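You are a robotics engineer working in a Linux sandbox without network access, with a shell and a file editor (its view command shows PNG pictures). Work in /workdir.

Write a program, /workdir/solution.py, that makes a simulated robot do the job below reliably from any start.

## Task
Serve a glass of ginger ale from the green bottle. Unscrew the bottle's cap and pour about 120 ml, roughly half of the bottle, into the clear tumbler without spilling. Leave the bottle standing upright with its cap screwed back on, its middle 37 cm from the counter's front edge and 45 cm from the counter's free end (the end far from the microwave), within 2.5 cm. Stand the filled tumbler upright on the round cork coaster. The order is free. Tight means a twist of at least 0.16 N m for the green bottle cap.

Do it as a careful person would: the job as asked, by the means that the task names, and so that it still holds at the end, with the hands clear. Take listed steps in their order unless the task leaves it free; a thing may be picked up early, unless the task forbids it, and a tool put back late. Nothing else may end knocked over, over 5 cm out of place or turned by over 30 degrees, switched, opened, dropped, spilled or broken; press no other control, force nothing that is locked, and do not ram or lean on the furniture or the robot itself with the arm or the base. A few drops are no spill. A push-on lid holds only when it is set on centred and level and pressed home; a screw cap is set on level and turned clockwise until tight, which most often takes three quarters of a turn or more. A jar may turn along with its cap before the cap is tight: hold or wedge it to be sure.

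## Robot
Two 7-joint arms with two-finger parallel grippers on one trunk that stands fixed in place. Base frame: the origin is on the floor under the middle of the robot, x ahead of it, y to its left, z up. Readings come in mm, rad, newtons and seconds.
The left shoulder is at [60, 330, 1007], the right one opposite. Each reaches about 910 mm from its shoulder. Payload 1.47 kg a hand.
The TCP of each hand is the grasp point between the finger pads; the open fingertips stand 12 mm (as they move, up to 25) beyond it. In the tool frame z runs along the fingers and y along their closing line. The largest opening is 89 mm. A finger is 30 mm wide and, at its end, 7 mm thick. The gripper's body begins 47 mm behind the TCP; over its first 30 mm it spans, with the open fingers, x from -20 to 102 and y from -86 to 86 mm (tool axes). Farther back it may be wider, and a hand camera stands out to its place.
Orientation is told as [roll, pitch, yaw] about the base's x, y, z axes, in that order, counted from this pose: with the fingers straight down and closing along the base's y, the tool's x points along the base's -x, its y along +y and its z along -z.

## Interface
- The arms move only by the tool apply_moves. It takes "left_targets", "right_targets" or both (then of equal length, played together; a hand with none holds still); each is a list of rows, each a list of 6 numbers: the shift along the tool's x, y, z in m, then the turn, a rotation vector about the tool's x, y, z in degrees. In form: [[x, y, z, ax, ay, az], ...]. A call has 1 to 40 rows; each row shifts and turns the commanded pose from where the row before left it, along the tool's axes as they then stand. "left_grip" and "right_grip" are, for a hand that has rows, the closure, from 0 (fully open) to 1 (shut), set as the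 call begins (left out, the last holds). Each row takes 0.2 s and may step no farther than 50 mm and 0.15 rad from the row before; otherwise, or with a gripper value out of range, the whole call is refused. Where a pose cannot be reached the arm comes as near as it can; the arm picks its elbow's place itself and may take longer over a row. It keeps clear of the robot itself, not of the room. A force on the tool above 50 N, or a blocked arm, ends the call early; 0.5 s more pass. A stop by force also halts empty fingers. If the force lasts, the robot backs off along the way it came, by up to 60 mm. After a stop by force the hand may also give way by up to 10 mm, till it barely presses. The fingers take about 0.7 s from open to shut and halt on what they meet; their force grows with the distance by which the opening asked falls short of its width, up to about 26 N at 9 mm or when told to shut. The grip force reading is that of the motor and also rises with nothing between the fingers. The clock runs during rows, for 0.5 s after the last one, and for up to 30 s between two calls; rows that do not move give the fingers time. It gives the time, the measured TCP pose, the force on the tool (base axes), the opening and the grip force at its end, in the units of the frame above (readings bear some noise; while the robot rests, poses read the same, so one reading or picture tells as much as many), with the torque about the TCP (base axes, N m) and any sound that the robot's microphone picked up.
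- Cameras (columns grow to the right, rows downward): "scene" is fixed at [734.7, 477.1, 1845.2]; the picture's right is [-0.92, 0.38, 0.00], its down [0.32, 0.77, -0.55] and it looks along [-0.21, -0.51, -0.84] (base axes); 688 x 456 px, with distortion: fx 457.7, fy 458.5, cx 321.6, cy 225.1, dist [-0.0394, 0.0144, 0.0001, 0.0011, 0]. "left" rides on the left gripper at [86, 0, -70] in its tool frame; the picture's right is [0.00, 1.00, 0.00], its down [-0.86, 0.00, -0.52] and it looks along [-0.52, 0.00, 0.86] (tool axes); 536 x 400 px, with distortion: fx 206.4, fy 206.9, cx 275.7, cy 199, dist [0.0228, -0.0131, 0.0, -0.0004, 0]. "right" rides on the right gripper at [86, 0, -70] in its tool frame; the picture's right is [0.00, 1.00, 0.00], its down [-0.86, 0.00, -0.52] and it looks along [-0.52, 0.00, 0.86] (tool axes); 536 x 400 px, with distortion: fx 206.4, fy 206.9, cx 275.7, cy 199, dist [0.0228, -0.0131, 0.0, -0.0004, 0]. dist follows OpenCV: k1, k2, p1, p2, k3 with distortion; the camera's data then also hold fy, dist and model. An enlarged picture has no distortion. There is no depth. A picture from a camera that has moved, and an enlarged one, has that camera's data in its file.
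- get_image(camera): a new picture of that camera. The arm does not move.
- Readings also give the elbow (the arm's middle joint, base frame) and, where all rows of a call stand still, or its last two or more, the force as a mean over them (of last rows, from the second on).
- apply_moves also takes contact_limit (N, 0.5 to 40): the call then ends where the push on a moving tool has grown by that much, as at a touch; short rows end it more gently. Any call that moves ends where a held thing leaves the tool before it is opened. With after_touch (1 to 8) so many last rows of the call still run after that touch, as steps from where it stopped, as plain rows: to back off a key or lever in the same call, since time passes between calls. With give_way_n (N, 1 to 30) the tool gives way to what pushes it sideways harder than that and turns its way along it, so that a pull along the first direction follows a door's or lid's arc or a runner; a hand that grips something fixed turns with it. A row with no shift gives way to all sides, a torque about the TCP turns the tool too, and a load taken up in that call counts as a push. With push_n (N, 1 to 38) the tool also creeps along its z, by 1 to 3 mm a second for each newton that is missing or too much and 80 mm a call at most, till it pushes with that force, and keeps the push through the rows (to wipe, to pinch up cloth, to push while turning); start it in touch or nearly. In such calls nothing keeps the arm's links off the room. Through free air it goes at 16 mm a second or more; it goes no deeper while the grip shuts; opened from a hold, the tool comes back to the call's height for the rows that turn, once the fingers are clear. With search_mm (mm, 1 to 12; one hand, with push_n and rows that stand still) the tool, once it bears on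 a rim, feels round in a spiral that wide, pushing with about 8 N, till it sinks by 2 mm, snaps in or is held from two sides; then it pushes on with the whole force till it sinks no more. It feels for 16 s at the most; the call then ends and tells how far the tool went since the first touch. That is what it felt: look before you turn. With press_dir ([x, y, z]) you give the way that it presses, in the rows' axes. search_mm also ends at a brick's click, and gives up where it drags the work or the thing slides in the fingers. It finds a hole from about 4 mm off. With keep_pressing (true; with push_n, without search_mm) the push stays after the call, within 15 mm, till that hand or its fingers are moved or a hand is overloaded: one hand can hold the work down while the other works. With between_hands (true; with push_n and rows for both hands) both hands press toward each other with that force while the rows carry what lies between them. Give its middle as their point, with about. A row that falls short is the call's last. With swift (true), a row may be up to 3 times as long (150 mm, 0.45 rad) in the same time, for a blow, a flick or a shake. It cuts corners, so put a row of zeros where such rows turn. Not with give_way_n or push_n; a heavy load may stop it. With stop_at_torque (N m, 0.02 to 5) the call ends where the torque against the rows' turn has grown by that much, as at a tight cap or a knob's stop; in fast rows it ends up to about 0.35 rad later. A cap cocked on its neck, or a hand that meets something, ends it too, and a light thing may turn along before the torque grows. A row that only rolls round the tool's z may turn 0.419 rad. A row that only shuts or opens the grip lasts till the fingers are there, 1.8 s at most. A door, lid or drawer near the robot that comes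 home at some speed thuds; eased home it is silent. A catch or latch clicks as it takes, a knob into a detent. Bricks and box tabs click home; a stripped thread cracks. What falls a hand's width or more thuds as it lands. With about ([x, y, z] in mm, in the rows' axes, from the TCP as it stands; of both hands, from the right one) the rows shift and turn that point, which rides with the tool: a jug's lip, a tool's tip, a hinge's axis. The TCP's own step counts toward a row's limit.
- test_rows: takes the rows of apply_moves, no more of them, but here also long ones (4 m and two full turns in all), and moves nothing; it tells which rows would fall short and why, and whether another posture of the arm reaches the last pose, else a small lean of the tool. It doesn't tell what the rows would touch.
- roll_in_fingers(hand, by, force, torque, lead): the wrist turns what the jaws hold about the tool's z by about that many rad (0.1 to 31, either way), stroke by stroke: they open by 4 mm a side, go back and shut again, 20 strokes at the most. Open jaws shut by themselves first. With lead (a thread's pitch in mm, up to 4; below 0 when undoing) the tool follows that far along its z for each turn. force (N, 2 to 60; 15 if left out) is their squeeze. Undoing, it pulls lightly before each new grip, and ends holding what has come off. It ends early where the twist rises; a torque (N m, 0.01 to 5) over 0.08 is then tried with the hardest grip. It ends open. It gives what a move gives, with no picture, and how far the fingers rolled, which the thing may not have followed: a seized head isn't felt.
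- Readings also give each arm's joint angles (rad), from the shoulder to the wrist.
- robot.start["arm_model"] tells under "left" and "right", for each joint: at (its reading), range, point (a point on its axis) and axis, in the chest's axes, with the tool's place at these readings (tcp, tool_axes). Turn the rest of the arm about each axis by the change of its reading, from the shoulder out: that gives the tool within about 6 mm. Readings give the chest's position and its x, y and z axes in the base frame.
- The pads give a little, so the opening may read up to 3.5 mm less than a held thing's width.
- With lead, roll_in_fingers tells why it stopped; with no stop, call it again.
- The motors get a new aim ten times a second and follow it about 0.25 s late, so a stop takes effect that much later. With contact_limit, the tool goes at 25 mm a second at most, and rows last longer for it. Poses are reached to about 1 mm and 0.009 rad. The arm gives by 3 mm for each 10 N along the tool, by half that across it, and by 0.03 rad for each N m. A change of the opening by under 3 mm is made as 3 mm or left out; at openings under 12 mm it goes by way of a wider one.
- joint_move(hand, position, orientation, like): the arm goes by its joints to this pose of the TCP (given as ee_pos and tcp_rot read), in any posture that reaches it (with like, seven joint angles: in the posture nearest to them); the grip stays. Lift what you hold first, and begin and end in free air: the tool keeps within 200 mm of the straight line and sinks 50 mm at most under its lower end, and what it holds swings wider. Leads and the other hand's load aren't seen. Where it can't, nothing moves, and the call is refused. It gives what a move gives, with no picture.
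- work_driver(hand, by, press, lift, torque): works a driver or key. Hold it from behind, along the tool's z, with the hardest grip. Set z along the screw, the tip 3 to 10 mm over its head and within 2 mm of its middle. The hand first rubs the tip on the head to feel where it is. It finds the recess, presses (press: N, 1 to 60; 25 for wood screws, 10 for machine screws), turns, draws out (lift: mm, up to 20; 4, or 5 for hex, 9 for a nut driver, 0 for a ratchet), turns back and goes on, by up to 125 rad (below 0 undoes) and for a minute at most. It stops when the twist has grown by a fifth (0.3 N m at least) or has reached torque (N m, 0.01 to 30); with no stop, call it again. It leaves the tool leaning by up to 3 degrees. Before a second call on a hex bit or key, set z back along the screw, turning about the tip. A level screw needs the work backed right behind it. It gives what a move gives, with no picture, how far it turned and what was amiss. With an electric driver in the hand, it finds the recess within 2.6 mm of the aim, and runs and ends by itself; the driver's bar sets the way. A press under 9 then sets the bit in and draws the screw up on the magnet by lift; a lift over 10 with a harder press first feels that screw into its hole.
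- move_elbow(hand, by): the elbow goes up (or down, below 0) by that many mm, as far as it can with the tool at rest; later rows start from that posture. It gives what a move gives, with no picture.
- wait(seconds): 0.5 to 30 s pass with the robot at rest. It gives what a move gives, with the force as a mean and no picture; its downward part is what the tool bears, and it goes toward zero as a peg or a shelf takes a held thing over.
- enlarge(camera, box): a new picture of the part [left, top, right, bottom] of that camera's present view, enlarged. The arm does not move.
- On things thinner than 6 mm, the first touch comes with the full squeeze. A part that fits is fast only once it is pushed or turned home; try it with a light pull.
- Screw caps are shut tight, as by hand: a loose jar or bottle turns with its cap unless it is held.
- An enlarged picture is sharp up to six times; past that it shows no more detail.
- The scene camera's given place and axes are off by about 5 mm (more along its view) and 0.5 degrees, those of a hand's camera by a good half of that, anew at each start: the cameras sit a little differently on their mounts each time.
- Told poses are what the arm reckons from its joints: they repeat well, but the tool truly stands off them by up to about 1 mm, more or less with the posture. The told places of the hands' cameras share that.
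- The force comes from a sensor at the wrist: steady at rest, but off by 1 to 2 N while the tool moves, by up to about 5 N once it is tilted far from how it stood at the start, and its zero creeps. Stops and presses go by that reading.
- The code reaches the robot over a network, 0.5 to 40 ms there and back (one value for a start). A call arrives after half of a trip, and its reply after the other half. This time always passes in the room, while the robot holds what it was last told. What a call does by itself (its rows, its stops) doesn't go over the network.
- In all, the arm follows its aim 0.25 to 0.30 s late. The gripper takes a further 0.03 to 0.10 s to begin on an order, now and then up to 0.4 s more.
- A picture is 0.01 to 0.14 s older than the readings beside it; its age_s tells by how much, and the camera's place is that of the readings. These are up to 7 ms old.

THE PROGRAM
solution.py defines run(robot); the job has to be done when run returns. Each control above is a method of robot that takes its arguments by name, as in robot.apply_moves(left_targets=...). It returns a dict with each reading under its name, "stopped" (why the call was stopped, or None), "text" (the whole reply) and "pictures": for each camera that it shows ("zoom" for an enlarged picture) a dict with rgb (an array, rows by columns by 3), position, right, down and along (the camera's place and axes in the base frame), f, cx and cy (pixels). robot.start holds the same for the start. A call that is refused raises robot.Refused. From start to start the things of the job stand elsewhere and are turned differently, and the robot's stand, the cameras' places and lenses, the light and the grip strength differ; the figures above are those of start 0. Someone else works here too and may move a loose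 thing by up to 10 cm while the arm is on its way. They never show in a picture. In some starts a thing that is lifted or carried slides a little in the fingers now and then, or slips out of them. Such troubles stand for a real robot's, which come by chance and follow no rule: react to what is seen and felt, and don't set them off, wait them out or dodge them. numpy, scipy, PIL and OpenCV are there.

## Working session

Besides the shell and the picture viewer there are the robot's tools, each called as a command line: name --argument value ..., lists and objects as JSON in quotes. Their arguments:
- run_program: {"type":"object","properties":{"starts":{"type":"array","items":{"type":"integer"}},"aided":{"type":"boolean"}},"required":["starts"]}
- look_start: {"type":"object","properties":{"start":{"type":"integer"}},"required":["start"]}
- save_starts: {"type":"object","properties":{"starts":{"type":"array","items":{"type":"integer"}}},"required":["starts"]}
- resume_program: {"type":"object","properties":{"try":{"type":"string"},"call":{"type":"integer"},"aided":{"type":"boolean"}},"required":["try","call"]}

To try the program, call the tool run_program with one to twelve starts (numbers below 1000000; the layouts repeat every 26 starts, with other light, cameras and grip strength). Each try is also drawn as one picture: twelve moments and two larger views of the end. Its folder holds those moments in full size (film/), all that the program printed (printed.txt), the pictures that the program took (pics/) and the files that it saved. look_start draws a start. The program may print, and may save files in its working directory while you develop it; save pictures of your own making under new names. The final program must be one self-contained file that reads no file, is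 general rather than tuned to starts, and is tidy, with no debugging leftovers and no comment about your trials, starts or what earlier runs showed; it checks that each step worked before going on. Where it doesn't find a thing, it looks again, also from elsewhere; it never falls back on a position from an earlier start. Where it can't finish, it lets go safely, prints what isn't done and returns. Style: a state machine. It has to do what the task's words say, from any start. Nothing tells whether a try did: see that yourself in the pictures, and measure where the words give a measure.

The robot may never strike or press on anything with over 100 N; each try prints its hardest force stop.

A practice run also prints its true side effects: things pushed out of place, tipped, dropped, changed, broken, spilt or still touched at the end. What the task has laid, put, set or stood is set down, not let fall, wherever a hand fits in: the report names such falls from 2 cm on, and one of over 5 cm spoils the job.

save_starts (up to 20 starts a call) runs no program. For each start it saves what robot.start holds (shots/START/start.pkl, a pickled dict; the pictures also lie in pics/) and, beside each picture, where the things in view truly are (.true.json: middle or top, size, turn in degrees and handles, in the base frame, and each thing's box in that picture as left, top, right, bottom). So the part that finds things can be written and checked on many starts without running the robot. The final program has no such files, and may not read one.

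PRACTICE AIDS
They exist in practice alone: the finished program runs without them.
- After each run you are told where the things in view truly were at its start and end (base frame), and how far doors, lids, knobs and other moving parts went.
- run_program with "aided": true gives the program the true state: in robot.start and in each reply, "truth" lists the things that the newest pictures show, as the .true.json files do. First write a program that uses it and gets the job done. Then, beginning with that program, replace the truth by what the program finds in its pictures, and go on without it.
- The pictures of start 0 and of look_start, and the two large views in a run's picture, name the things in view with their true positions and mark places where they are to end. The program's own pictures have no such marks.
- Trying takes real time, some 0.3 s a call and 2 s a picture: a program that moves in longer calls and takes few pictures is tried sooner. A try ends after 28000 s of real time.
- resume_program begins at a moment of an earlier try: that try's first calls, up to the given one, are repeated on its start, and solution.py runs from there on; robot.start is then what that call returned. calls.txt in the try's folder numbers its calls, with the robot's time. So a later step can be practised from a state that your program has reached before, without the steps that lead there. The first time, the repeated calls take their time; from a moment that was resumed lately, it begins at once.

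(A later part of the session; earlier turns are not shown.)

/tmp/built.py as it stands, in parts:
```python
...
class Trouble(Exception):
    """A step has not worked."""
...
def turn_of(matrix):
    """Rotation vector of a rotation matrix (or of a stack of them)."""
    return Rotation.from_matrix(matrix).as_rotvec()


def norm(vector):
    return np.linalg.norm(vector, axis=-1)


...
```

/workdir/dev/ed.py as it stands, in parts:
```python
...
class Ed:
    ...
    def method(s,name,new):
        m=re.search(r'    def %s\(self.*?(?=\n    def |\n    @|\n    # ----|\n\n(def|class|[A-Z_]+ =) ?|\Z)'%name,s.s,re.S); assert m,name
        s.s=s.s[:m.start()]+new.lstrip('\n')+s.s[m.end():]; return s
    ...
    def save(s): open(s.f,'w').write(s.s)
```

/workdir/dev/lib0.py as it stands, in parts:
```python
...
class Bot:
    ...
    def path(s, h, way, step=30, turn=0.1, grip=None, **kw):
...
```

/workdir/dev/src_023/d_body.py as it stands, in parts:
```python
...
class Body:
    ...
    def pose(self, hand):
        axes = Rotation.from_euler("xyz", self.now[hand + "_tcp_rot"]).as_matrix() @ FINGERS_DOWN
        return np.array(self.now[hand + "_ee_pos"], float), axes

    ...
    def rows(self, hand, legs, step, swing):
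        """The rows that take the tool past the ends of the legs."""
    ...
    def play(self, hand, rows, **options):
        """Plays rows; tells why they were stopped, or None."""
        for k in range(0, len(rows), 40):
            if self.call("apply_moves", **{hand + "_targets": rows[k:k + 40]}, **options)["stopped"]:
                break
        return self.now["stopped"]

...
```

```bash
cd /workdir/dev; sed -n 260,760p src/e_job.py
```

```text
        top = self.world.top if self.world else COUNTER_HEIGHT
        short = top + FREE_H - self.body.pose(hand)[0][2]
        if short > 10:
            self.body.move(hand, [self.body.shifted(hand, short * UP)])

    def park(self, hand):
        self.rise(hand)
        self.body.go(hand, self.planner.parked[hand])

    def swing_in(self, hand, posture):
        """Takes the working arm to a posture, with the other one out of its way."""
        self.park(OTHER[hand])
        if not self.planner.swing_cost(self.world, hand, self.body.posture(hand), posture) < 5:
            self.park(hand)
        self.body.go(hand, posture)

    def take(self, name, way):
        """Reaches for a thing, looking at it on the way, and grips it."""
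        body, hand = self.body, way.hand
        self.swing_in(hand, way.posture)
        foot = self.confirm(name, hand)
        body.move(hand, reach_legs(self.world, name, foot, way.grip, way.first)[1:2])
        foot = self.confirm(name, hand)
        if way.grip == BODY_GRIP and self.gauge.level is None and not self.gauge.poured:
            self.gauge.see(liquid_level(body.zoom(hand, sleeve(foot, 32, 80, 140)), foot))
        self.held[hand] = Hold(name, way.grip, 0.0)
        body.move(hand, reach_legs(self.world, name, foot, way.grip, way.first)[2:], 10.0,
                  contact_limit=4.0)
        self.glance(name, hand)
        self.close(hand)

    def close(self, hand):
        self.held[hand] = self.held[hand]._replace(tare=self.body.bears(hand))
        self.body.grip(hand, 0.0)
        self.check_hold(hand)

    def holds(self, hand):
        return abs(self.body.width(hand) - self.held[hand].grip.width) < 4

    def check_hold(self, hand):
        if not self.holds(hand):
            raise Trouble(f"the {self.held[hand].name} is not in the {hand} hand as it should be")

    def hangs(self, hand):
        """Whether the hand, and not the counter, bears the thing's weight."""
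        name, _, tare = self.held[hand]
        return self.body.bears(hand) - tare > self.gauge.weight(name) / 2

    def guard(self, hand):
        """The change of force that tells that a carried thing has sunk or met something."""
        return float(np.clip(0.8 * self.gauge.weight(self.held[hand].name), 1.4, 1.8))

    def carry(self, hand, legs):
        """Carries a thing along the legs.  Where it has slipped down, it is gripped anew."""
        body, (name, grip, _) = self.body, self.held[hand]
        legs = with_dip(self.world, name, grip, [Leg(*body.pose(hand))] + legs)[1:]
        halts, aloft = 0, self.hangs(hand)
        while legs:
            start = body.pose(hand)[0]
            stopped = body.play(hand, body.rows(hand, legs[:1], 10.0, 0.1),
                                contact_limit=self.guard(hand) if aloft else 9.0)
            self.check_hold(hand)
            if not stopped:
                body.check_arrival(hand, legs[0])
            aloft = self.hangs(hand) and not (stopped and legs[0].place[2] < start[2] - 8)
            if not aloft:
                halts += 2
                self.regrip(hand)
                place, axes = body.pose(hand)
                legs.insert(0, Leg(at(place, legs[0].place[2]), axes))
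            elif stopped:
                halts += norm(body.pose(hand)[0] - start) < 8
            else:
                del legs[0]
            if halts > 6:
                raise Trouble(f"the {name} keeps slipping or meets something")

    def set_down(self, hand, foot):
        """Lowers what a hand holds till it stands at the foot."""
        body, (name, grip, _) = self.body, self.held[hand]
        leg = Leg(foot + (grip.height - 8) * UP, body.pose(hand)[1])
        for again in range(3):
            stopped = body.play(hand, body.rows(hand, [leg], 3.5, 0.1), contact_limit=3.5)
            place = body.pose(hand)[0]
            self.world.feet[name] = at(place, foot[2])
            blocked = "blocked" in (stopped or "")
            if (again and stopped and not blocked) or not self.hangs(hand):
                return
            if blocked:
                body.call("move_elbow", hand=hand, by=40.0)
        raise Trouble(f"the {name} has not touched down")

    def stand(self, hand):
        """Sets a thing down close by where it stands flat: not on the coaster's edge."""
        body, name = self.body, self.held[hand].name
        (place, axes), coaster = body.pose(hand), self.world.feet["coaster"]
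        away, clear = (place - coaster) * (1, 1, 0), COASTER_R + SIZES[name][0]
        if name == "tumbler" and norm(away) < 45:
            foot = self.home(name)
        else:
            foot = coaster + unit(away) * max(norm(away), clear)
        if norm((foot - place)[:2]) > 5:
            body.move(hand, [Leg(at(spot, place[2] + 12), axes) for spot in (place, foot)], 8.0)
        self.set_down(hand, foot)

    def regrip(self, hand):
        """Stands the held thing down, lets it settle, and grips it at the right height again."""
        body, (name, grip, _) = self.body, self.held[hand]
        self.stand(hand)
        if body.grip(hand, min(grip.width + 20, OPENING)) < grip.width + 6:
            raise Trouble(f"the {hand} hand has not opened")
        foot = self.refresh(name, hand)
        body.move(hand, [Leg(foot + grip.height * UP, body.pose(hand)[1])], 5.0, contact_limit=4.0)
        self.close(hand)

    def let_go(self, hand):
        """Opens a hand and draws it back from the thing."""
        body = self.body
        body.grip(hand, OPENING)
        del self.held[hand]
        body.move(hand, [body.shifted(hand, -STANDOFF * body.pose(hand)[1][:, 2])], 30.0)

    def tip(self, tilts, pause=0.0, raised=0.0, **guard):
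        """After a pause, tilts the bottle past these angles with its lip over the tumbler.

        Tells whether it has got there: a contact limit may end the move before.
        """
        body, tumbler = self.body, self.world.feet["tumbler"] + raised * UP
        legs = [pour_leg(tumbler, self.serving.yaw, tilt, self.slid) for tilt in tilts]
        rows = body.rows(HOLDER, legs, 28.0, 0.145)
        stopped = body.play(HOLDER, [STILL] * max(round(pause / ROW_S), 0) + rows, **guard)
        axis = body.pose(HOLDER)[1] @ aim(0.0, BODY_GRIP.pitch).T @ UP
        end = body.now["clock"] - LAG_S
        self.gauge.turn(end - ROW_S * len(rows), end, np.degrees(np.arccos(min(axis[2], 1.0))))
        self.check_hold(HOLDER)
        if not (stopped and guard):
            body.check_arrival(HOLDER, legs[-1])
        return not stopped

    def tip_in(self):
        """Brings the lip over the tumbler, and the bottle to a tilt at which nothing runs yet."""
        self.confirm("tumbler", HOLDER)
        self.look_at_mouth()
        for _ in range(3):
            arrived = self.tip([22, 45] if self.gauge.tilt < 20 else [45],
                               contact_limit=self.guard(HOLDER))
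            self.glance("tumbler", HOLDER)
            self.look_at_mouth()
            if arrived:
                self.tip([55])
                return
        raise Trouble("the bottle meets something as it is tilted")

    def right_bottle(self):
        """Turns a tilted bottle upright, high enough to clear the counter even if it has slid."""
        if HOLDER in self.held and self.holds(HOLDER) and self.gauge.tilt > 3:
            self.tip([tilt for tilt in (60, 45, 22, 0) if tilt < self.gauge.tilt], raised=35.0)

    def over_neck(self, outline, side):
        """Brings the capper over the bottle's neck, and finds the neck's middle.

        Two pictures, half a turn apart, cancel what is amiss with the camera's mount.
        """
        body, foot, found = self.body, self.world.feet["bottle"], []
        body.move(CAPPER, [self.neck_leg(foot, h, 90 * side) for h in (FREE_H + 10, CAP_LOOK_H)],
                  **opened(CAPPER, CAP_OPENING))
        for k in range(2):
            if k:
                body.roll(CAPPER, side * np.pi)
            view = body.zoom(CAPPER, sleeve(foot, 28, 125, 200))
            shift, score = best_offset(edge_score([view], "glow", outline, foot), 14, 0.1)
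            if score < 0.18:
                raise Trouble("the bottle's neck does not show")
            found.append(foot + shift)
        return np.mean(found, 0)

    def neck_leg(self, foot, height, slant):
        """The capper's pose over the neck, turned by slant from the middle of its wrist's range."""
        return neck_leg(foot, height, bearing(foot - self.body.arms[CAPPER].shoulder) + slant)

    def has_cap(self, hand):
        return abs(self.body.width(hand) - 2 * CAP_R) < 1.8

    def check_cap(self, hand):
        if not self.has_cap(hand):
            raise Trouble("the cap is not between the fingers")

    def pinch_cap(self, hand, yaw, pitch):
        """Looks at the loose cap from near, and grips it.  Gives the yaw that this took."""
        body, world, thought = self.body, self.world, self.world.cap_axis
        body.move(hand, [pinch_leg(world.feet["cap"], thought, yaw, pitch, CAP_HOVER_H)],
                  **opened(hand, CAP_OPENING))
        self.examine_cap(hand)
        foot, axis = world.feet["cap"], world.cap_axis
        if axis @ thought < 0.9:
            raise Trouble("the cap lies otherwise than was thought")
        yaw += np.degrees(np.arcsin(np.cross(thought, axis)[2]))
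        body.move(hand, [pinch_leg(foot, axis, yaw, pitch, 2 * CAP_R)])
        body.move(hand, [pinch_leg(foot, axis, yaw, pitch)], 5.0, contact_limit=3.0)
        body.grip(hand, 0.0)
        self.check_cap(hand)
        return yaw

    def take_cap(self, way):
        """Notes that a hand has the cap, and how it would lay it down."""
        self.cap, self.cap_way = "held", way
        self.world.feet.pop("cap", None)

    def way_to_rest(self):
        rest = self.resting
        return CapWay(CAPPER, rest.way + [pinch_leg(rest.spot, UP, rest.yaw, 90.0, CAP_LOW_H)],
                      rest.spot, UP)

    def lay_cap(self):
        """Carries the cap to its spot, lays it down, and looks how it lies."""
        body, (hand, legs, spot, axis) = self.body, self.cap_way
        place, axes = body.pose(hand)
        body.move(hand, [Leg(at(place, legs[0].place[2]), axes)] + legs, CAP_STEP)
        body.play(hand, body.rows(hand, [body.shifted(hand, -(CAP_LOW_H + 5) * UP)], 2.5, 0.1),
                  contact_limit=2.5)
        self.check_cap(hand)
        body.grip(hand, CAP_OPENING)
        self.cap, self.world.feet["cap"], self.world.cap_axis = "down", spot, axis
        body.move(hand, [body.shifted(hand, CAP_HOVER_H * UP)], 20.0)
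        self.examine_cap(hand)
        self.clear(hand)

    def clear(self, hand):
        """Takes a hand that has had the cap up into free air, and opens it there."""
        self.rise(hand)
        self.body.grip(hand, OPENING)

    def cap_gap(self):
        """How much higher the capper stands than where it grips a tight cap."""
        return self.body.pose(CAPPER)[0][2] - self.world.top - CAP_GRIP_H

    def make_safe(self):
        """Sets down what the hands hold, and takes them into free air."""
        body = self.body
        if self.cap == "held" and self.has_cap(self.cap_way.hand):
            self.lay_cap()
        elif self.cap == "held":
            self.cap = "missing"
            self.world.feet["cap"] = at(body.pose(self.cap_way.hand)[0], self.world.top)
        for hand in HANDS:
            if hand not in self.held and body.width(hand) < OPENING - 5:
                body.grip(hand, CAP_OPENING)
                self.clear(hand)
        self.right_bottle()
        for hand in list(self.held):
            if self.holds(hand):
                self.stand(hand)
            self.let_go(hand)
        for hand in HANDS:
            self.rise(hand)

    # ------------------------------------------------------------------------ states

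    def survey(self):
        """Finds the counter's corner, the clutter and the things."""
        views = self.tour()
        views += [self.body.look("scene")] if self.setbacks else self.body.first_views.values()
        top = calibrate(views, self.body.mounts)
        grid, agreement = bare_top(views, top)
        corner = find_corner(views, grid, agreement)
        feet = {name: self.search(name, views, corner) for name in THINGS}
        cap_axis = UP
        if self.cap == "down":
            feet["cap"], cap_axis = self.world.feet["cap"], self.world.cap_axis
        self.world = World(corner, find_clutter(views, grid, agreement, corner), feet, cap_axis)
        self.site = None
        return self.decide

    def send(self, name, target):
        """Plans to carry a thing to the target, if need be by way of another spot."""
        grips = [BODY_GRIP] if name == "bottle" and not self.cap_tight else GRIPS[name]
        way = self.planner.transfer(self.world, name, target, grips)
        if way:
            self.errand = (name, target, way)
            return True
        spots = self.world.free_spots(name, (480, -200), (720, 300), 80)
        foot = self.world.feet[name]
        spots = spots[(norm(spots - foot) > 90) & (norm(spots - target) > 90)]
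        for spot in spots[np.argsort(norm(spots - foot) + norm(spots - target))[:6]]:
            if self.planner.transfer(self.world.supposing(**{name: spot}), name, target, grips):
                way = self.planner.transfer(self.world, name, spot, grips)
                if way:
                    self.errand = (name, spot, way)
                    return True
        return False

    def decide(self):
        """Chooses the next step from how things stand."""
        world = self.world
        if self.served and (self.cap_tight or self.cap == "lost"):
            astray = [name for name in ("tumbler", "bottle") if not self.in_place(name)]
            if not astray:
                return self.inspect
            if any(self.send(name, self.home(name)) for name in astray):
                return self.transfer
            raise Trouble(f"there is no way to move the {astray[0]}")
        if not self.served and (self.site is None
                                or norm(self.site - world.feet["tumbler"]) > MOVED_MM):
            self.site = next((site for site in self.planner.sites(world)
                              if norm(site - world.feet["tumbler"]) <= MOVED_MM
                              or self.send("tumbler", site)), None)
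            if self.site is None:
                raise Trouble("there is no place to fill the tumbler at")
            if norm(self.site - world.feet["tumbler"]) > MOVED_MM:
                return self.transfer
        return self.prepare

    def prepare(self):
        """Gets the bottle, and a cap that lies about, to where the two hands can work on them."""
        world, planner = self.world, self.planner
        self.serving = planner.serving(world, not self.served)
        if not self.serving:
            raise Trouble("there is no way to open the bottle and pour")
        there = norm(self.serving.station - world.feet["bottle"]) < 1
        if not there and self.send("bottle", self.serving.station):
            return self.transfer
        if not there and self.cap != "down":
            raise Trouble("there is no way to fetch the bottle")
        if there and self.cap == "down" and world.cap_axis[2] > 0.9:
            self.resting = planner.resting(world, self.serving, world.feet["cap"][None])
            if self.resting:
                return self.hold
        self.resting = planner.resting(world, self.serving)
        if not self.resting:
            raise Trouble("there is no spot for the cap to wait on")
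        return self.right_cap if self.cap == "down" else self.hold

    def transfer(self):
        """Carries a thing low over the counter and stands it at its target."""
        name, target, way = self.errand
        hand = way.hand
        self.take(name, way)
        self.look_round(name)
        stops = [(self.world.feet[name], way.first), (way.via, (way.first + way.last) / 2),
                 (target, way.last)]
        self.carry(hand, carry_legs(name, way.grip, stops)[:-1])
        if target[2] > self.world.top + 1:
            self.refresh("coaster", hand)
            target = self.home(name)
            self.carry(hand, carry_legs(name, way.grip, [(target, way.last)])[:1])
        self.set_down(hand, target)
        self.let_go(hand)
        self.confirm(name, hand)
        self.rise(hand)
        return self.decide

    def right_cap(self):
        """Brings the loose cap towards its spot, and turns it towards lying top up."""
        way = self.planner.righting(self.world, self.resting.spot)
        if not way:
            self.cap = "lost"
            print("the cap lies out of reach")
            return self.decide
        self.swing_in(way.hand, way.posture)
        yaw = self.pinch_cap(way.hand, way.yaw, way.first)
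        legs = [pinch_leg(self.world.feet["cap"], self.world.cap_axis, yaw, way.first, way.over)]
        legs += [pinch_leg(way.spot, way.after, way.yaw + way.swing, way.last, over)
                 for over in (way.over, CAP_LOW_H)]
        self.take_cap(CapWay(way.hand, legs, way.spot, way.after))
        self.lay_cap()
        return self.decide

    def hold(self):
        """The holder grips the bottle where it is to be opened."""
        self.take("bottle", self.serving)
        self.serving.station = at(self.body.pose(HOLDER)[0], self.world.top)
        return self.uncap if self.cap == "on" else self.recap if self.served else self.pour

    def uncap(self):
        """The capper unscrews the cap and lays it on the counter."""
        body = self.body
        self.cap = "on" if self.cap_tight else "missing"
        foot = self.over_neck(disc_outline(CAP_R - 0.3, CAP_TOP), 1)
        body.move(CAPPER, [self.neck_leg(foot, CAP_LOOK_H - 10, -90)])
        body.move(CAPPER, [self.neck_leg(foot, CAP_GRIP_H, -90)], 5.0, contact_limit=5.0)
        body.grip(CAPPER, 0.0)
        self.check_cap(CAPPER)
        self.cap, self.cap_tight = "on", False
        body.call("roll_in_fingers", hand=CAPPER, by=-24.0, force=40.0, lead=-THREAD_PITCH)
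        if "come off" not in (body.now["stopped"] or ""):
            raise Trouble("the cap has not come off")
        self.take_cap(self.way_to_rest())
        body.move(CAPPER, [body.shifted(CAPPER, 15 * UP)], 5.0, contact_limit=5.0)
        self.lay_cap()
        self.park(CAPPER)
        return self.recap if self.served else self.pour

    def pour(self):
        """Takes the open bottle to the tumbler and pours, tilting it by steps."""
        body, plan, gauge = self.body, self.serving, self.gauge
        self.look_round("bottle")
        self.carry(HOLDER, carry_legs("bottle", BODY_GRIP, [(plan.station, plan.first)])[:1]
                   + [pour_leg(self.world.feet["tumbler"], plan.yaw, 0)])
        self.tip_in()
        while not self.served:
            if gauge.tilt > HOLDS[-1, 0] - 2:
                raise Trouble("the bottle has run dry")
            self.tip([max(gauge.next_tilt(), gauge.tilt + 1)])
            for _ in range(3):
                if gauge.full_at() < body.now["clock"] + 1.3:
                    break
                weight = body.bears(HOLDER)
                gauge.weigh(body.now["clock"] - 0.5, weight)
            self.served = gauge.full_at() < body.now["clock"] + 1.3
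        self.tip([60, 45], pause=gauge.full_at() - body.now["clock"] - LAG_S)
        self.tip([22, 0], contact_limit=2.5)
        return self.put_back

    def put_back(self):
        """Stands the open bottle where it was opened."""
        plan = self.serving
        self.check_hold(HOLDER)
        self.right_bottle()
        place, axes = self.body.pose(HOLDER)
        if norm(place - plan.station - BODY_GRIP.height * UP) > 5:
            over, _ = carry_legs("bottle", BODY_GRIP, [(plan.station, plan.first)])
            self.carry(HOLDER, [Leg(at(place, over.place[2]), axes), over])
            self.regrip(HOLDER)
        return self.recap if self.served and self.cap == "down" else self.recover

    def fetch_cap(self, foot):
        """The capper picks the cap up, and holds it over the neck.

        It grips twice, a quarter turn apart, which sets the cap in the middle of the fingers.
        """
        body, rest = self.body, self.resting
        body.move(CAPPER, [self.neck_leg(foot, CAP_LOOK_H, 0)] + rest.way[1:])
        self.pinch_cap(CAPPER, rest.yaw, 90.0)
        body.grip(CAPPER, CAP_OPENING)
        body.roll(CAPPER, -np.radians(rest.swing))
        body.grip(CAPPER, 0.0)
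        self.check_cap(CAPPER)
        self.take_cap(self.way_to_rest())
        (place, axes), via = body.pose(CAPPER), rest.way[1]
        body.move(CAPPER, [Leg(at(place, via.place[2]), axes), via]
                  + [self.neck_leg(foot, via.place[2] - foot[2], slant) for slant in (0, 90)],
                  CAP_STEP)

    def recap(self):
        """The capper feels the cap onto the neck and screws it tight; the holder lets go."""
        body = self.body
        foot = self.over_neck(ring_outline, -1)
        self.fetch_cap(foot)
        body.move(CAPPER, [self.neck_leg(foot, CAP_GRIP_H + 17, 90)], 5.0, contact_limit=5.0)
        body.play(CAPPER, [STILL] * 2, push_n=8.0, search_mm=4.0)
        self.check_cap(CAPPER)
        if self.cap_gap() > 9:
            raise Trouble("the cap has not gone over the neck")
        self.cap = "on"
        body.play(CAPPER, [[0.0] * 5 + [15.0]] * 10, push_n=5.0)
        reply = body.call("roll_in_fingers", hand=CAPPER, by=20.0, force=40.0, lead=THREAD_PITCH,
                          torque=2 * TIGHT_NM)
        if ("torque asked" not in (reply["stopped"] or "") or reply["fingers rolled"] < 6
                or self.cap_gap() > 4.5):
            raise Trouble("the cap has not screwed home")
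        self.cap_tight = True
        body.grip(CAPPER, CAP_OPENING)
        self.clear(CAPPER)
        self.park(CAPPER)
        self.let_go(HOLDER)
        self.confirm("bottle", HOLDER)
        self.rise(HOLDER)
        return self.decide

    def inspect(self):
        """With the hands clear, looks at everything once more."""
        for hand in HANDS:
            self.park(hand)
        for name in THINGS:
            self.world.feet[name] = self.find_again(name)
        return None if self.in_place("bottle") and self.in_place("tumbler") else self.decide

    def recover(self):
        """After a setback: lets go safely and looks where everything is."""
        if not self.world:
            return self.survey
        self.make_safe()
        for name in THINGS:
            self.world.feet[name] = self.find_again(name)
        if self.cap in ("down", "missing"):
            self.find_cap()
        return self.decide

    def give_up(self):
        """Lets go of everything."""
        if self.world:
            self.make_safe()


def run(robot):
    Job(robot).run()
```

```bash
cd /workdir/dev; cat devlog.py; cat t_right2.py; cat ed.py; cat t_fill.py; ls /workdir; ls /workdir/tries 2>/dev/null | tail -5
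```

```text
# ---- dev logging
import pickle as _pk, traceback as _tb
np.set_printoptions(precision=2, suppress=True, linewidth=200)
_L = open('log.txt', 'w'); _N = [0]; _TR = {}; _T0 = time.time(); _pr = print
def print(*a):
    _pr(*a, file=_L); _L.flush()
def say(*a):
    print(*a); _pr(*a)
_call = Body.call
def _c(self, control, **kw):
    t = time.time(); _N[0] += 1
    self.now = {k: v for k, v in self.now.items() if 'mean force' not in k and k != 'truth'}
    brief = {k: (len(v) if k.endswith('targets') else (np.round(v, 2).tolist() if isinstance(v, (list, float)) else v)) for k, v in kw.items() if k not in ('position', 'orientation')}
    try: r = _call(self, control, **kw)
    except Trouble as e:
        print('#%d' % _N[0], control, brief, 'REFUSED', e); raise
    hs = [h for h in HANDS if h+'_targets' in kw or kw.get('hand') == h] or (list(HANDS) if control == 'wait' else [])
    extra = [l for l in r['text'].split('\n') if not l.startswith(('left_', 'right_', 'chest', 'clock', 'truth')) and l.strip() and 'picture' not in l[:40]]
    print('#%d t=%.1f (%.0fs)' % (_N[0], r['clock'], time.time()-t), control, brief, *['| %s p%s w%.1f F%s T%s q%s' % (h[0], r[h+'_ee_pos'], r[h+'_width'], r.get(h+'_mean force', r[h+'_ft_force']), r[h+'_ft_torque'], np.round(r[h+'_joint angles'], 2).tolist()) for h in hs], 'STOP %s' % r['stopped'] if r['stopped'] else '', [e[:260] for e in extra] if extra and control not in ('enlarge', 'get_image') else '')
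    for th in r.get('truth') or []:
        if any(w in th['name'] for w in ('green', 'tumbler', 'coaster')) and 'centre' in th:
            c = np.array(th['centre'])
            if th['name'] not in _TR or norm(c-_TR[th['name']]) > 1.2: print('      truth', th['name'], c, {k: v for k, v in th.items() if k not in ('name', 'centre', 'box', 'size', 'turn')} or '')
            _TR[th['name']] = c
    return r
Body.call = _c
_view = Body.view
def _v(self, camera, picture):
    v = _view(self, camera, picture)
    d = {k: x for k, x in picture.items() if k != 'rgb'}
    _pk.dump(dict(camera=camera, picture=d, png=cv2.imencode('.jpg', v.rgb[:, :, ::-1], [1, 97])[1], mount=v.mount.copy(), clear=cv2.imencode('.png', np.clip(v.free/8, 0, 255).astype(np.uint8))[1], truth=dict(_TR), state={k: x for k, x in self.now.items() if k not in ('pictures', 'text')}), open('v%03d_%s.pkl' % (_N[0], camera), 'wb'))
    return v
Body.view = _v
_ft = find_thing
def find_thing(name, views, *a):
    r = _ft(name, views, *a); print('      find', name, len(views), [(f.round(1).tolist(), round(float(s), 2)) for f, s in r]); return r
_ns = neck_shift
def neck_shift(*a):
    r = _ns(*a); print('      neck_shift', r); return r
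_ll = liquid_level
def liquid_level(*a):
    r = _ll(*a); print('      level', r); return r
_ca = cap_attitude
def cap_attitude(view, foot, guess):
    r = _ca(view, foot, guess); print('      attitude', r, 'hollow %.3f' % hollowness(view, r[0], r[1]*np.sign(unit(view.place-foot) @ r[1]))); return r
_gw = Gauge.weigh
def _w(self, c, n):
    _gw(self, c, n); print('      weigh tilt %.1f N %.2f poured %.1f V0 %.1f full_at %.1f' % (self.tilt, n, self.poured, self.mean(self.first), self.full_at()))
Gauge.weigh = _w
_on = Job.over_neck
def _o(self, *a):
    global best_offset
    bo = best_offset
    def spy(*x):
        r = bo(*x); print('      neck', r[0], round(float(r[1]), 2)); return r
    best_offset = spy
    try: r = _on(self, *a)
    finally: best_offset = bo
    print('      neck at', r); return r
Job.over_neck = _o
_rg = Job.regrip
def _r(self, hand):
    print('  -- regrip'); _rg(self, hand)
Job.regrip = _r
def _wrap(n):
    f = getattr(Job, n)
    def g(self):
        print('=====', n)
        def plain(v):
            if isinstance(v, World): return ('W', {k: x for k, x in vars(v).items()})
            if isinstance(v, Gauge): return ('U', dict(vars(v)))
            if isinstance(v, CapWay): return ('V', None)
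            if isinstance(v, Hold): return ('H', [plain(x) for x in v])
            if isinstance(v, Grip): return ('G', tuple(v))
            if isinstance(v, Leg): return ('L', tuple(v))
            if isinstance(v, list): return ('Q', [plain(x) for x in v])
            if isinstance(v, types.SimpleNamespace): return ('S', {k: plain(x) for k, x in vars(v).items()})
            if isinstance(v, dict): return ('D', {k: plain(x) for k, x in v.items()})
            if isinstance(v, tuple): return ('T', [plain(x) for x in v])
            return ('V', v)
        if n in ('hold', 'uncap', 'pour', 'put_back', 'recap', 'transfer', 'recover', 'right_cap'):
            _pk.dump((n, {k: plain(v) for k, v in vars(self).items() if k not in ('body', 'planner')}, self.body.mounts, {c: (v.rgb.shape, v.focal, v.middle, v.dist, v.told_place, v.told_axes) for c, v in self.body.first_views.items()}, self.body.first_poses), open('job%03d.pkl' % _N[0], 'wb'))
        try: r = f(self)
        except Trouble as e:
            print('  !! #%d' % _N[0], n, 'TROUBLE', e); raise
        if n in ('decide', 'prepare'): print('   errand', self.errand, '\n   serving', self.serving, '\n   resting', self.resting and (self.resting.spot, self.resting.way[1].place, self.resting.cost))
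        if n == 'survey': print('   corner', self.world.corner, self.body.mounts)
        if n == 'pour': say('poured %.1f level %s V0 %.1f' % (self.gauge.poured, self.gauge.level, self.gauge.mean(self.gauge.first)))
        if n in STOP_AFTER: return None
        return r
    g.__name__ = n; setattr(Job, n, g)
STOP_AFTER = ()
for _n in ('survey', 'decide', 'prepare', 'right_cap', 'transfer', 'hold', 'uncap', 'pour', 'put_back', 'recap', 'inspect', 'recover', 'give_up'): _wrap(_n)
RESUME = None
def restore(robot):
    import base64, zlib
    snap, st, call = _pk.loads(zlib.decompress(base64.b85decode(RESUME))); _N[0] = call
    n, state, mounts = _pk.loads(snap)[:3]
    st['pictures'] = {c: {**p, 'rgb': np.zeros(p['rgb'], np.uint8)} for c, p in st['pictures'].items()}
    j = Job(types.SimpleNamespace(start=st)); j.body.robot = robot
    j.body.now = {**st, **robot.start}
    for c in mounts: j.body.mounts[c][:] = mounts[c]
    def back(p):
        k, v = p
        if k == 'W':
            w = World.__new__(World); vars(w).update(v); return w
        if k == 'U':
            w = Gauge(); vars(w).update(v); return w
        if k == 'H': return Hold(*[back(x) for x in v])
        if k == 'G': return Grip(*v)
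        if k == 'L': return Leg(*v)
        if k == 'Q': return [back(x) for x in v]
        if k == 'S': return types.SimpleNamespace(**{a: back(x) for a, x in v.items()})
        if k == 'D': return {a: back(x) for a, x in v.items()}
        if k == 'T': return tuple(back(x) for x in v)
        return v
    vars(j).update({k: back(v) for k, v in state.items()})
    j.body.call('wait', seconds=0.5)
    return j, n
def experiment(j, n):
    j.survey = getattr(j, n); j.run()
def run(robot):
    if RESUME: j, n = restore(robot)
    else:
        j = Job(robot)
        _pk.dump({**robot.start, 'pictures': {c: {**p, 'rgb': p['rgb'].shape} for c, p in robot.start['pictures'].items()}}, open('start.pkl', 'wb'))
    try: experiment(j, n) if RESUME else j.run()
    except Exception: print(_tb.format_exc()); say(_tb.format_exc()[-200:])
    _pr('end t=%.0f real=%.0f calls=%d setbacks=%d' % (j.body.now['clock'], time.time()-_T0, _N[0], j.setbacks), list(j.left_undone()))
from t_plan import *
G=build('abcde'); globals().update(G)
def trial(s,rng):
    st=pickle.load(open(f'../shots/{s}/start.pkl','rb'))
    arms={h:Arm(st['arm_model'][h],st['chest position'],st['chest axes']) for h in HANDS}
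    w0=setup(s)[1]; w=World.__new__(World); vars(w).update(vars(w0))
    j=Job.__new__(Job); j.__dict__.update(planner=Planner(arms),gauge=Gauge(),world=w,held={},cap='on',cap_tight=True,served=False,site=None,errand=None,serving=None,resting=None,setbacks=0)
    state=j.decide
    while state!=j.hold:
        if state==j.transfer: w.feet[j.errand[0]]=j.errand[1]; state=j.decide
        else: state=state()
    base=dict(w.feet); rest=j.resting; station=j.serving.station
    for rep in range(3):
        w.feet=dict(base); j.served=rep>0; j.cap_tight=False; j.cap='down'
        while True:
            f=station+rng.random()*(rest.spot-station)+rng.uniform(0,170)*heading(rng.uniform(0,360.))
            if w.clearance(f,('cap',))>16 and w.inside(f)>16: break
        if norm(f-w.feet['coaster'])<45: f[2]+=6
        w.feet['cap']=f; w.cap_axis=[UP,-UP,heading(rng.uniform(0,360.)),heading(rng.uniform(0,360.))][rng.integers(4)]
        out=[str((f[:2]-station[:2]).round()),str(w.cap_axis.round(1)),'cl%.0f'%w.clearance(f,('cap',))]; state=j.decide; n=0; t=time.time()
        while state!=j.hold:
            if state==j.transfer: w.feet[j.errand[0]]=j.errand[1]; out.append('T'+j.errand[0][0]); state=j.decide
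            elif state==j.right_cap:
                way=j.planner.righting(w,j.resting.spot); n+=1
                if not way or n>7: out.append('!!!! '+('loop' if way else 'lost')); break
                w.feet['cap']=way.spot+np.r_[rng.normal(0,2,2),0]; a=way.after; w.cap_axis=a.round() if abs(a[2])>.5 else heading(bearing(a)+rng.normal(0,3)); out.append('%s%d/%d,%d>%.0f c%.0f'%(way.hand[0],way.first,way.last,way.swing,a[2],way.cost)); state=j.decide
            else:
                try: state=state()
                except Trouble as e: out.append('!!!! %s'%e); break
        print(s,*out,'%.0fs'%(time.time()-t),flush=True)
rng=np.random.default_rng(int(sys.argv[1]))
for s in range(int(sys.argv[1])%2,26,2): trial(s,rng)
import re
class Ed:
    def __init__(s,f): s.f=f; s.s=open(f).read()
    def rep(s,a,b):
        assert s.s.count(a)==1,(s.s.count(a),a); s.s=s.s.replace(a,b); return s
    def method(s,name,new):
        m=re.search(r'    def %s\(self.*?(?=\n    def |\n    @|\n    # ----|\n\n(def|class|[A-Z_]+ =) ?|\Z)'%name,s.s,re.S); assert m,name
        s.s=s.s[:m.start()]+new.lstrip('\n')+s.s[m.end():]; return s
    def func(s,name,new):
        m=re.search(r'^def %s\(.*?(?=\n\n[^\s]|\Z)'%name,s.s,re.S|re.M); assert m,name
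        s.s=s.s[:m.start()]+new.lstrip('\n')+s.s[m.end()+(0 if new else 2):]; return s
    def save(s): open(s.f,'w').write(s.s)
from load import *
import re
G=build('abcd'); globals().update(G)
def crop(run,n,foot=None):
    v=logged(G,run,n); t=v.truth['tumbler']; foot=t-46*UP
    sh,sc=best_offset(rim_score([v],foot),6,0.3); foot=foot+sh
    b=bearing(v.place-foot); ang=np.linspace(-60,60,150); H=np.arange(70,-6,-0.2)
    R=33.5+H*(40-33.5)/92-1.5
    P=foot+H[:,None,None]*UP+R[:,None,None]*heading(b+ang)[None]
    im=v.sample(v.rgb[:,:,::-1].copy(),P)[0].copy()
    im=cv2.resize(im,(200,380)); im=np.clip((im.astype(float)-im.mean())*2+128,0,255).astype(np.uint8)
    for h in range(0,70,5): cv2.line(im,(0,int((70-h)*5)),(14 if h%10==0 else 7,int((70-h)*5)),(0,0,255),1); (h%10==0) and cv2.putText(im,str(h),(15,int((70-h)*5)+4),0,0.4,(0,0,255),1)
    cv2.putText(im,'%s %d'%(run[1:].replace('_start','/'),n),(40,14),0,0.5,(0,255,255),2)
    cv2.putText(im,'el%.0f s%.1f'%(np.degrees(np.arctan2(v.place[2]-foot[2]-40,norm((v.place-foot)[:2]))),sc/.3),(40,32),0,0.5,(0,255,255),2)
    return im
ims=[crop('010_start5',128),crop('010_start5',132)]
for d in sorted(sum((glob.glob('/workdir/runs/%s_start*'%a) for a in sys.argv[1:]),[]),key=lambda s:int(s.split('start')[1])):
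    run=d.split('/')[-1]; n=0; st=None; c=[]
    for l in open(d+'/log.txt'):
        m=re.match(r'#(\d+)',l)
        if m: n=int(m[1])
        if l.startswith('====='): st=l[6:].strip()
        if '-- regrip' in l and st=='put_back': c.append(n)
    if not c: continue
    fs=[k for k in range(c[-1],c[-1]+6) if glob.glob(d+'/v%03d_right*'%k)]
    try: ims.append(crop(run,fs[0]))
    except Exception as e: print(run,e)
while len(ims)%8: ims.append(np.zeros_like(ims[0]))
cv2.imwrite('/workdir/my/a.png',np.vstack([np.hstack(ims[i:i+8]) for i in range(0,len(ims),8)]))
__pycache__
dev
my
pics
runs
shots
solution.py
start0
```

```bash
cd /workdir/dev; cat > /tmp/p1.py <<'EOF'
import sys; sys.path.insert(0,'/workdir/dev')
from ed import Ed
e=Ed('src/d_body.py')
e.method('check_arrival','''
    def is_at(self, hand, leg):
        place, axes = self.pose(hand)
        return norm(place - leg.place) < 6 and norm(turn_of(axes.T @ leg.axes)) < 0.06

    def check_arrival(self, hand, leg):
        if not self.is_at(hand, leg):
            raise Trouble(f"the {hand} hand has not arrived")
''')
e.method('move','''
    def move(self, hand, legs, step=45.0, **options):
        """Moves the tool along the legs, makes up once for a miss, and checks that it has arrived."""
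        for way in (legs, legs[-1:]):
            if self.play(hand, self.rows(hand, way, step, 0.14), **options):
                raise Trouble(f"the {hand} hand was stopped on its way")
            if self.is_at(hand, legs[-1]):
                break
        self.check_arrival(hand, legs[-1])
''')
e.save()
EOF
python3 /tmp/p1.py; grep -n "search_mm" -A4 ../runs/023_start69/log.txt | cut -c1-420 | head -30; echo; grep -h "search_mm" ../runs/02[23]_start*/log.txt | sed -e 's/.*| l p\(\[[^]]*\]\).*q\[[^]]*\]/\1/' | cut -c1-260; python3 t_fill.py 023
```

```text
285:#162 t=347.1 (51s) apply_moves {'left_targets': 2, 'push_n': 8.0, 'search_mm': 4.0} | l p[463.8, 62.1, 1101.4] w30.0 F[-0.11, -0.24, 8.09] T[0.02, 0.1, -0.04] q[0.67, 0.02, -0.09, 1.63, 0.0, 1.48, 1.55]  ["left joints allow a turn about the tool's z of: [4.538, -1.396]", 'the left tool went since the first touch: [0.5, 0.1, 0.1]']
286-      truth green bottle cap [ 463.   62. 1076.] {'yaw': 134.0, 'tilt': 0, 'foot_top_z': [1068.0, 1084.0]}
287-  !! #162 recap TROUBLE the cap has not gone over the neck
288-recap: the cap has not gone over the neck
289-===== recover

[461.4, 87.7, 1091.6]  ["left joints allow a turn about the tool's z of: [4.538, -1.396]", 'the left tool went since the first touch: [-0.5, 1.2, 0.0]']
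[491.1, 30.8, 1094.8]  ["left joints allow a turn about the tool's z of: [4.538, -1.571]", 'the left tool went since the first touch: [0.4, -0.3, 0.0]']
[518.7, 155.3, 1096.2]  ["left joints allow a turn about the tool's z of: [4.538, -1.396]", 'the left tool went since the first touch: [-3.2, 0.6, 0.2]']
[491.4, 64.7, 1096.4]  ["left joints allow a turn about the tool's z of: [4.538, -1.571]", 'the left tool went since the first touch: [-1.4, 1.5, 0.1]']
[524.3, 91.5, 1095.9]  ["left joints allow a turn about the tool's z of: [4.538, -1.571]", 'the left tool went since the first touch: [0.7, 0.0, 0.0]']
[497.8, 58.1, 1098.0]  ["left joints allow a turn about the tool's z of: [4.538, -1.571]", 'the left tool went since the first touch: [0.3, 0.0, 0.0]']
[458.6, 34.3, 1095.4]  ["left joints allow a turn about the tool's z of: [4.538, -1.396]", 'the left tool went since the first touch: [-0.8, 0.8, 0.0]']
[490.6, 31.4, 1095.1] STOP stopped in row 2 (left hand): it sank and bears again, or is held from two sides; the commanded pose is now the measured one ["left joints allow a turn about the tool's z of: [4.538, -1.571]", 'the left tool went since the first touc
[460.8, 62.6, 1096.5]  ["left joints allow a turn about the tool's z of: [4.538, -1.396]", 'the left tool went since the first touch: [0.3, -0.4, 0.0]']
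[521.8, 181.3, 1095.4]  ["left joints allow a turn about the tool's z of: [4.538, -1.396]", 'the left tool went since the first touch: [0.1, 0.2, -0.1]']
[463.2, 60.2, 1095.9]  ["left joints allow a turn about the tool's z of: [4.538, -1.396]", 'the left tool went since the first touch: [0.2, 0.2, 0.1]']
[492.3, 60.4, 1095.1]  ["left joints allow a turn about the tool's z of: [4.538, -1.396]", 'the left tool went since the first touch: [0.0, -0.2, -0.1]']
[494.5, 63.0, 1096.1] STOP stopped in row 2 (left hand): it sank and bears again, or is held from two sides; the commanded pose is now the measured one ["left joints allow a turn about the tool's z of: [4.538, -1.571]", 'the left tool went since the first touc
[459.4, 182.2, 1096.8] STOP stopped in row 2 (left hand): it sank and bears again, or is held from two sides; the commanded pose is now the measured one ["left joints allow a turn about the tool's z of: [4.712, -1.396]", 'the left tool went since the first tou
[498.6, 59.3, 1095.2]  ["left joints allow a turn about the tool's z of: [4.538, -1.571]", 'the left tool went since the first touch: [0.6, -0.4, 0.0]']
[464.7, 59.3, 1095.5]  ["left joints allow a turn about the tool's z of: [4.538, -1.396]", 'the left tool went since the first touch: [0.6, -0.1, 0.1]']
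[552.7, 210.7, 1094.1] STOP stopped in row 2 (left hand): it sank and bears again, or is held from two sides; the commanded pose is now the measured one ["left joints allow a turn about the tool's z of: [4.538, -1.571]", 'the left tool went since the first tou
[489.1, 33.7, 1092.0]  ["left joints allow a turn about the tool's z of: [4.538, -1.571]", 'the left tool went since the first touch: [1.1, 0.1, 0.1]']
[520.8, 150.9, 1095.2] STOP stopped in row 2 (left hand): it sank and bears again, or is held from two sides; the commanded pose is now the measured one ["left joints allow a turn about the tool's z of: [4.538, -1.396]", 'the left tool went since the first tou
[463.8, 62.1, 1101.4]  ["left joints allow a turn about the tool's z of: [4.538, -1.396]", 'the left tool went since the first touch: [0.5, 0.1, 0.1]']
[461.8, 182.8, 1095.3]  ["left joints allow a turn about the tool's z of: [4.712, -1.396]", 'the left tool went since the first touch: [-0.2, 1.7, 0.0]']
[496.8, 58.6, 1096.5]  ["left joints allow a turn about the tool's z of: [4.538, -1.571]", 'the left tool went since the first touch: [0.2, -0.2, 0.1]']
[462.8, 3.4, 1095.6]  ["left joints allow a turn about the tool's z of: [4.538, -1.571]", 'the left tool went since the first touch: [0.1, 0.2, 0.1]']
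[490.4, 120.0, 1094.9]  ["left joints allow a turn about the tool's z of: [4.538, -1.396]", 'the left tool went since the first touch: [0.4, -0.4, 0.0]']
```

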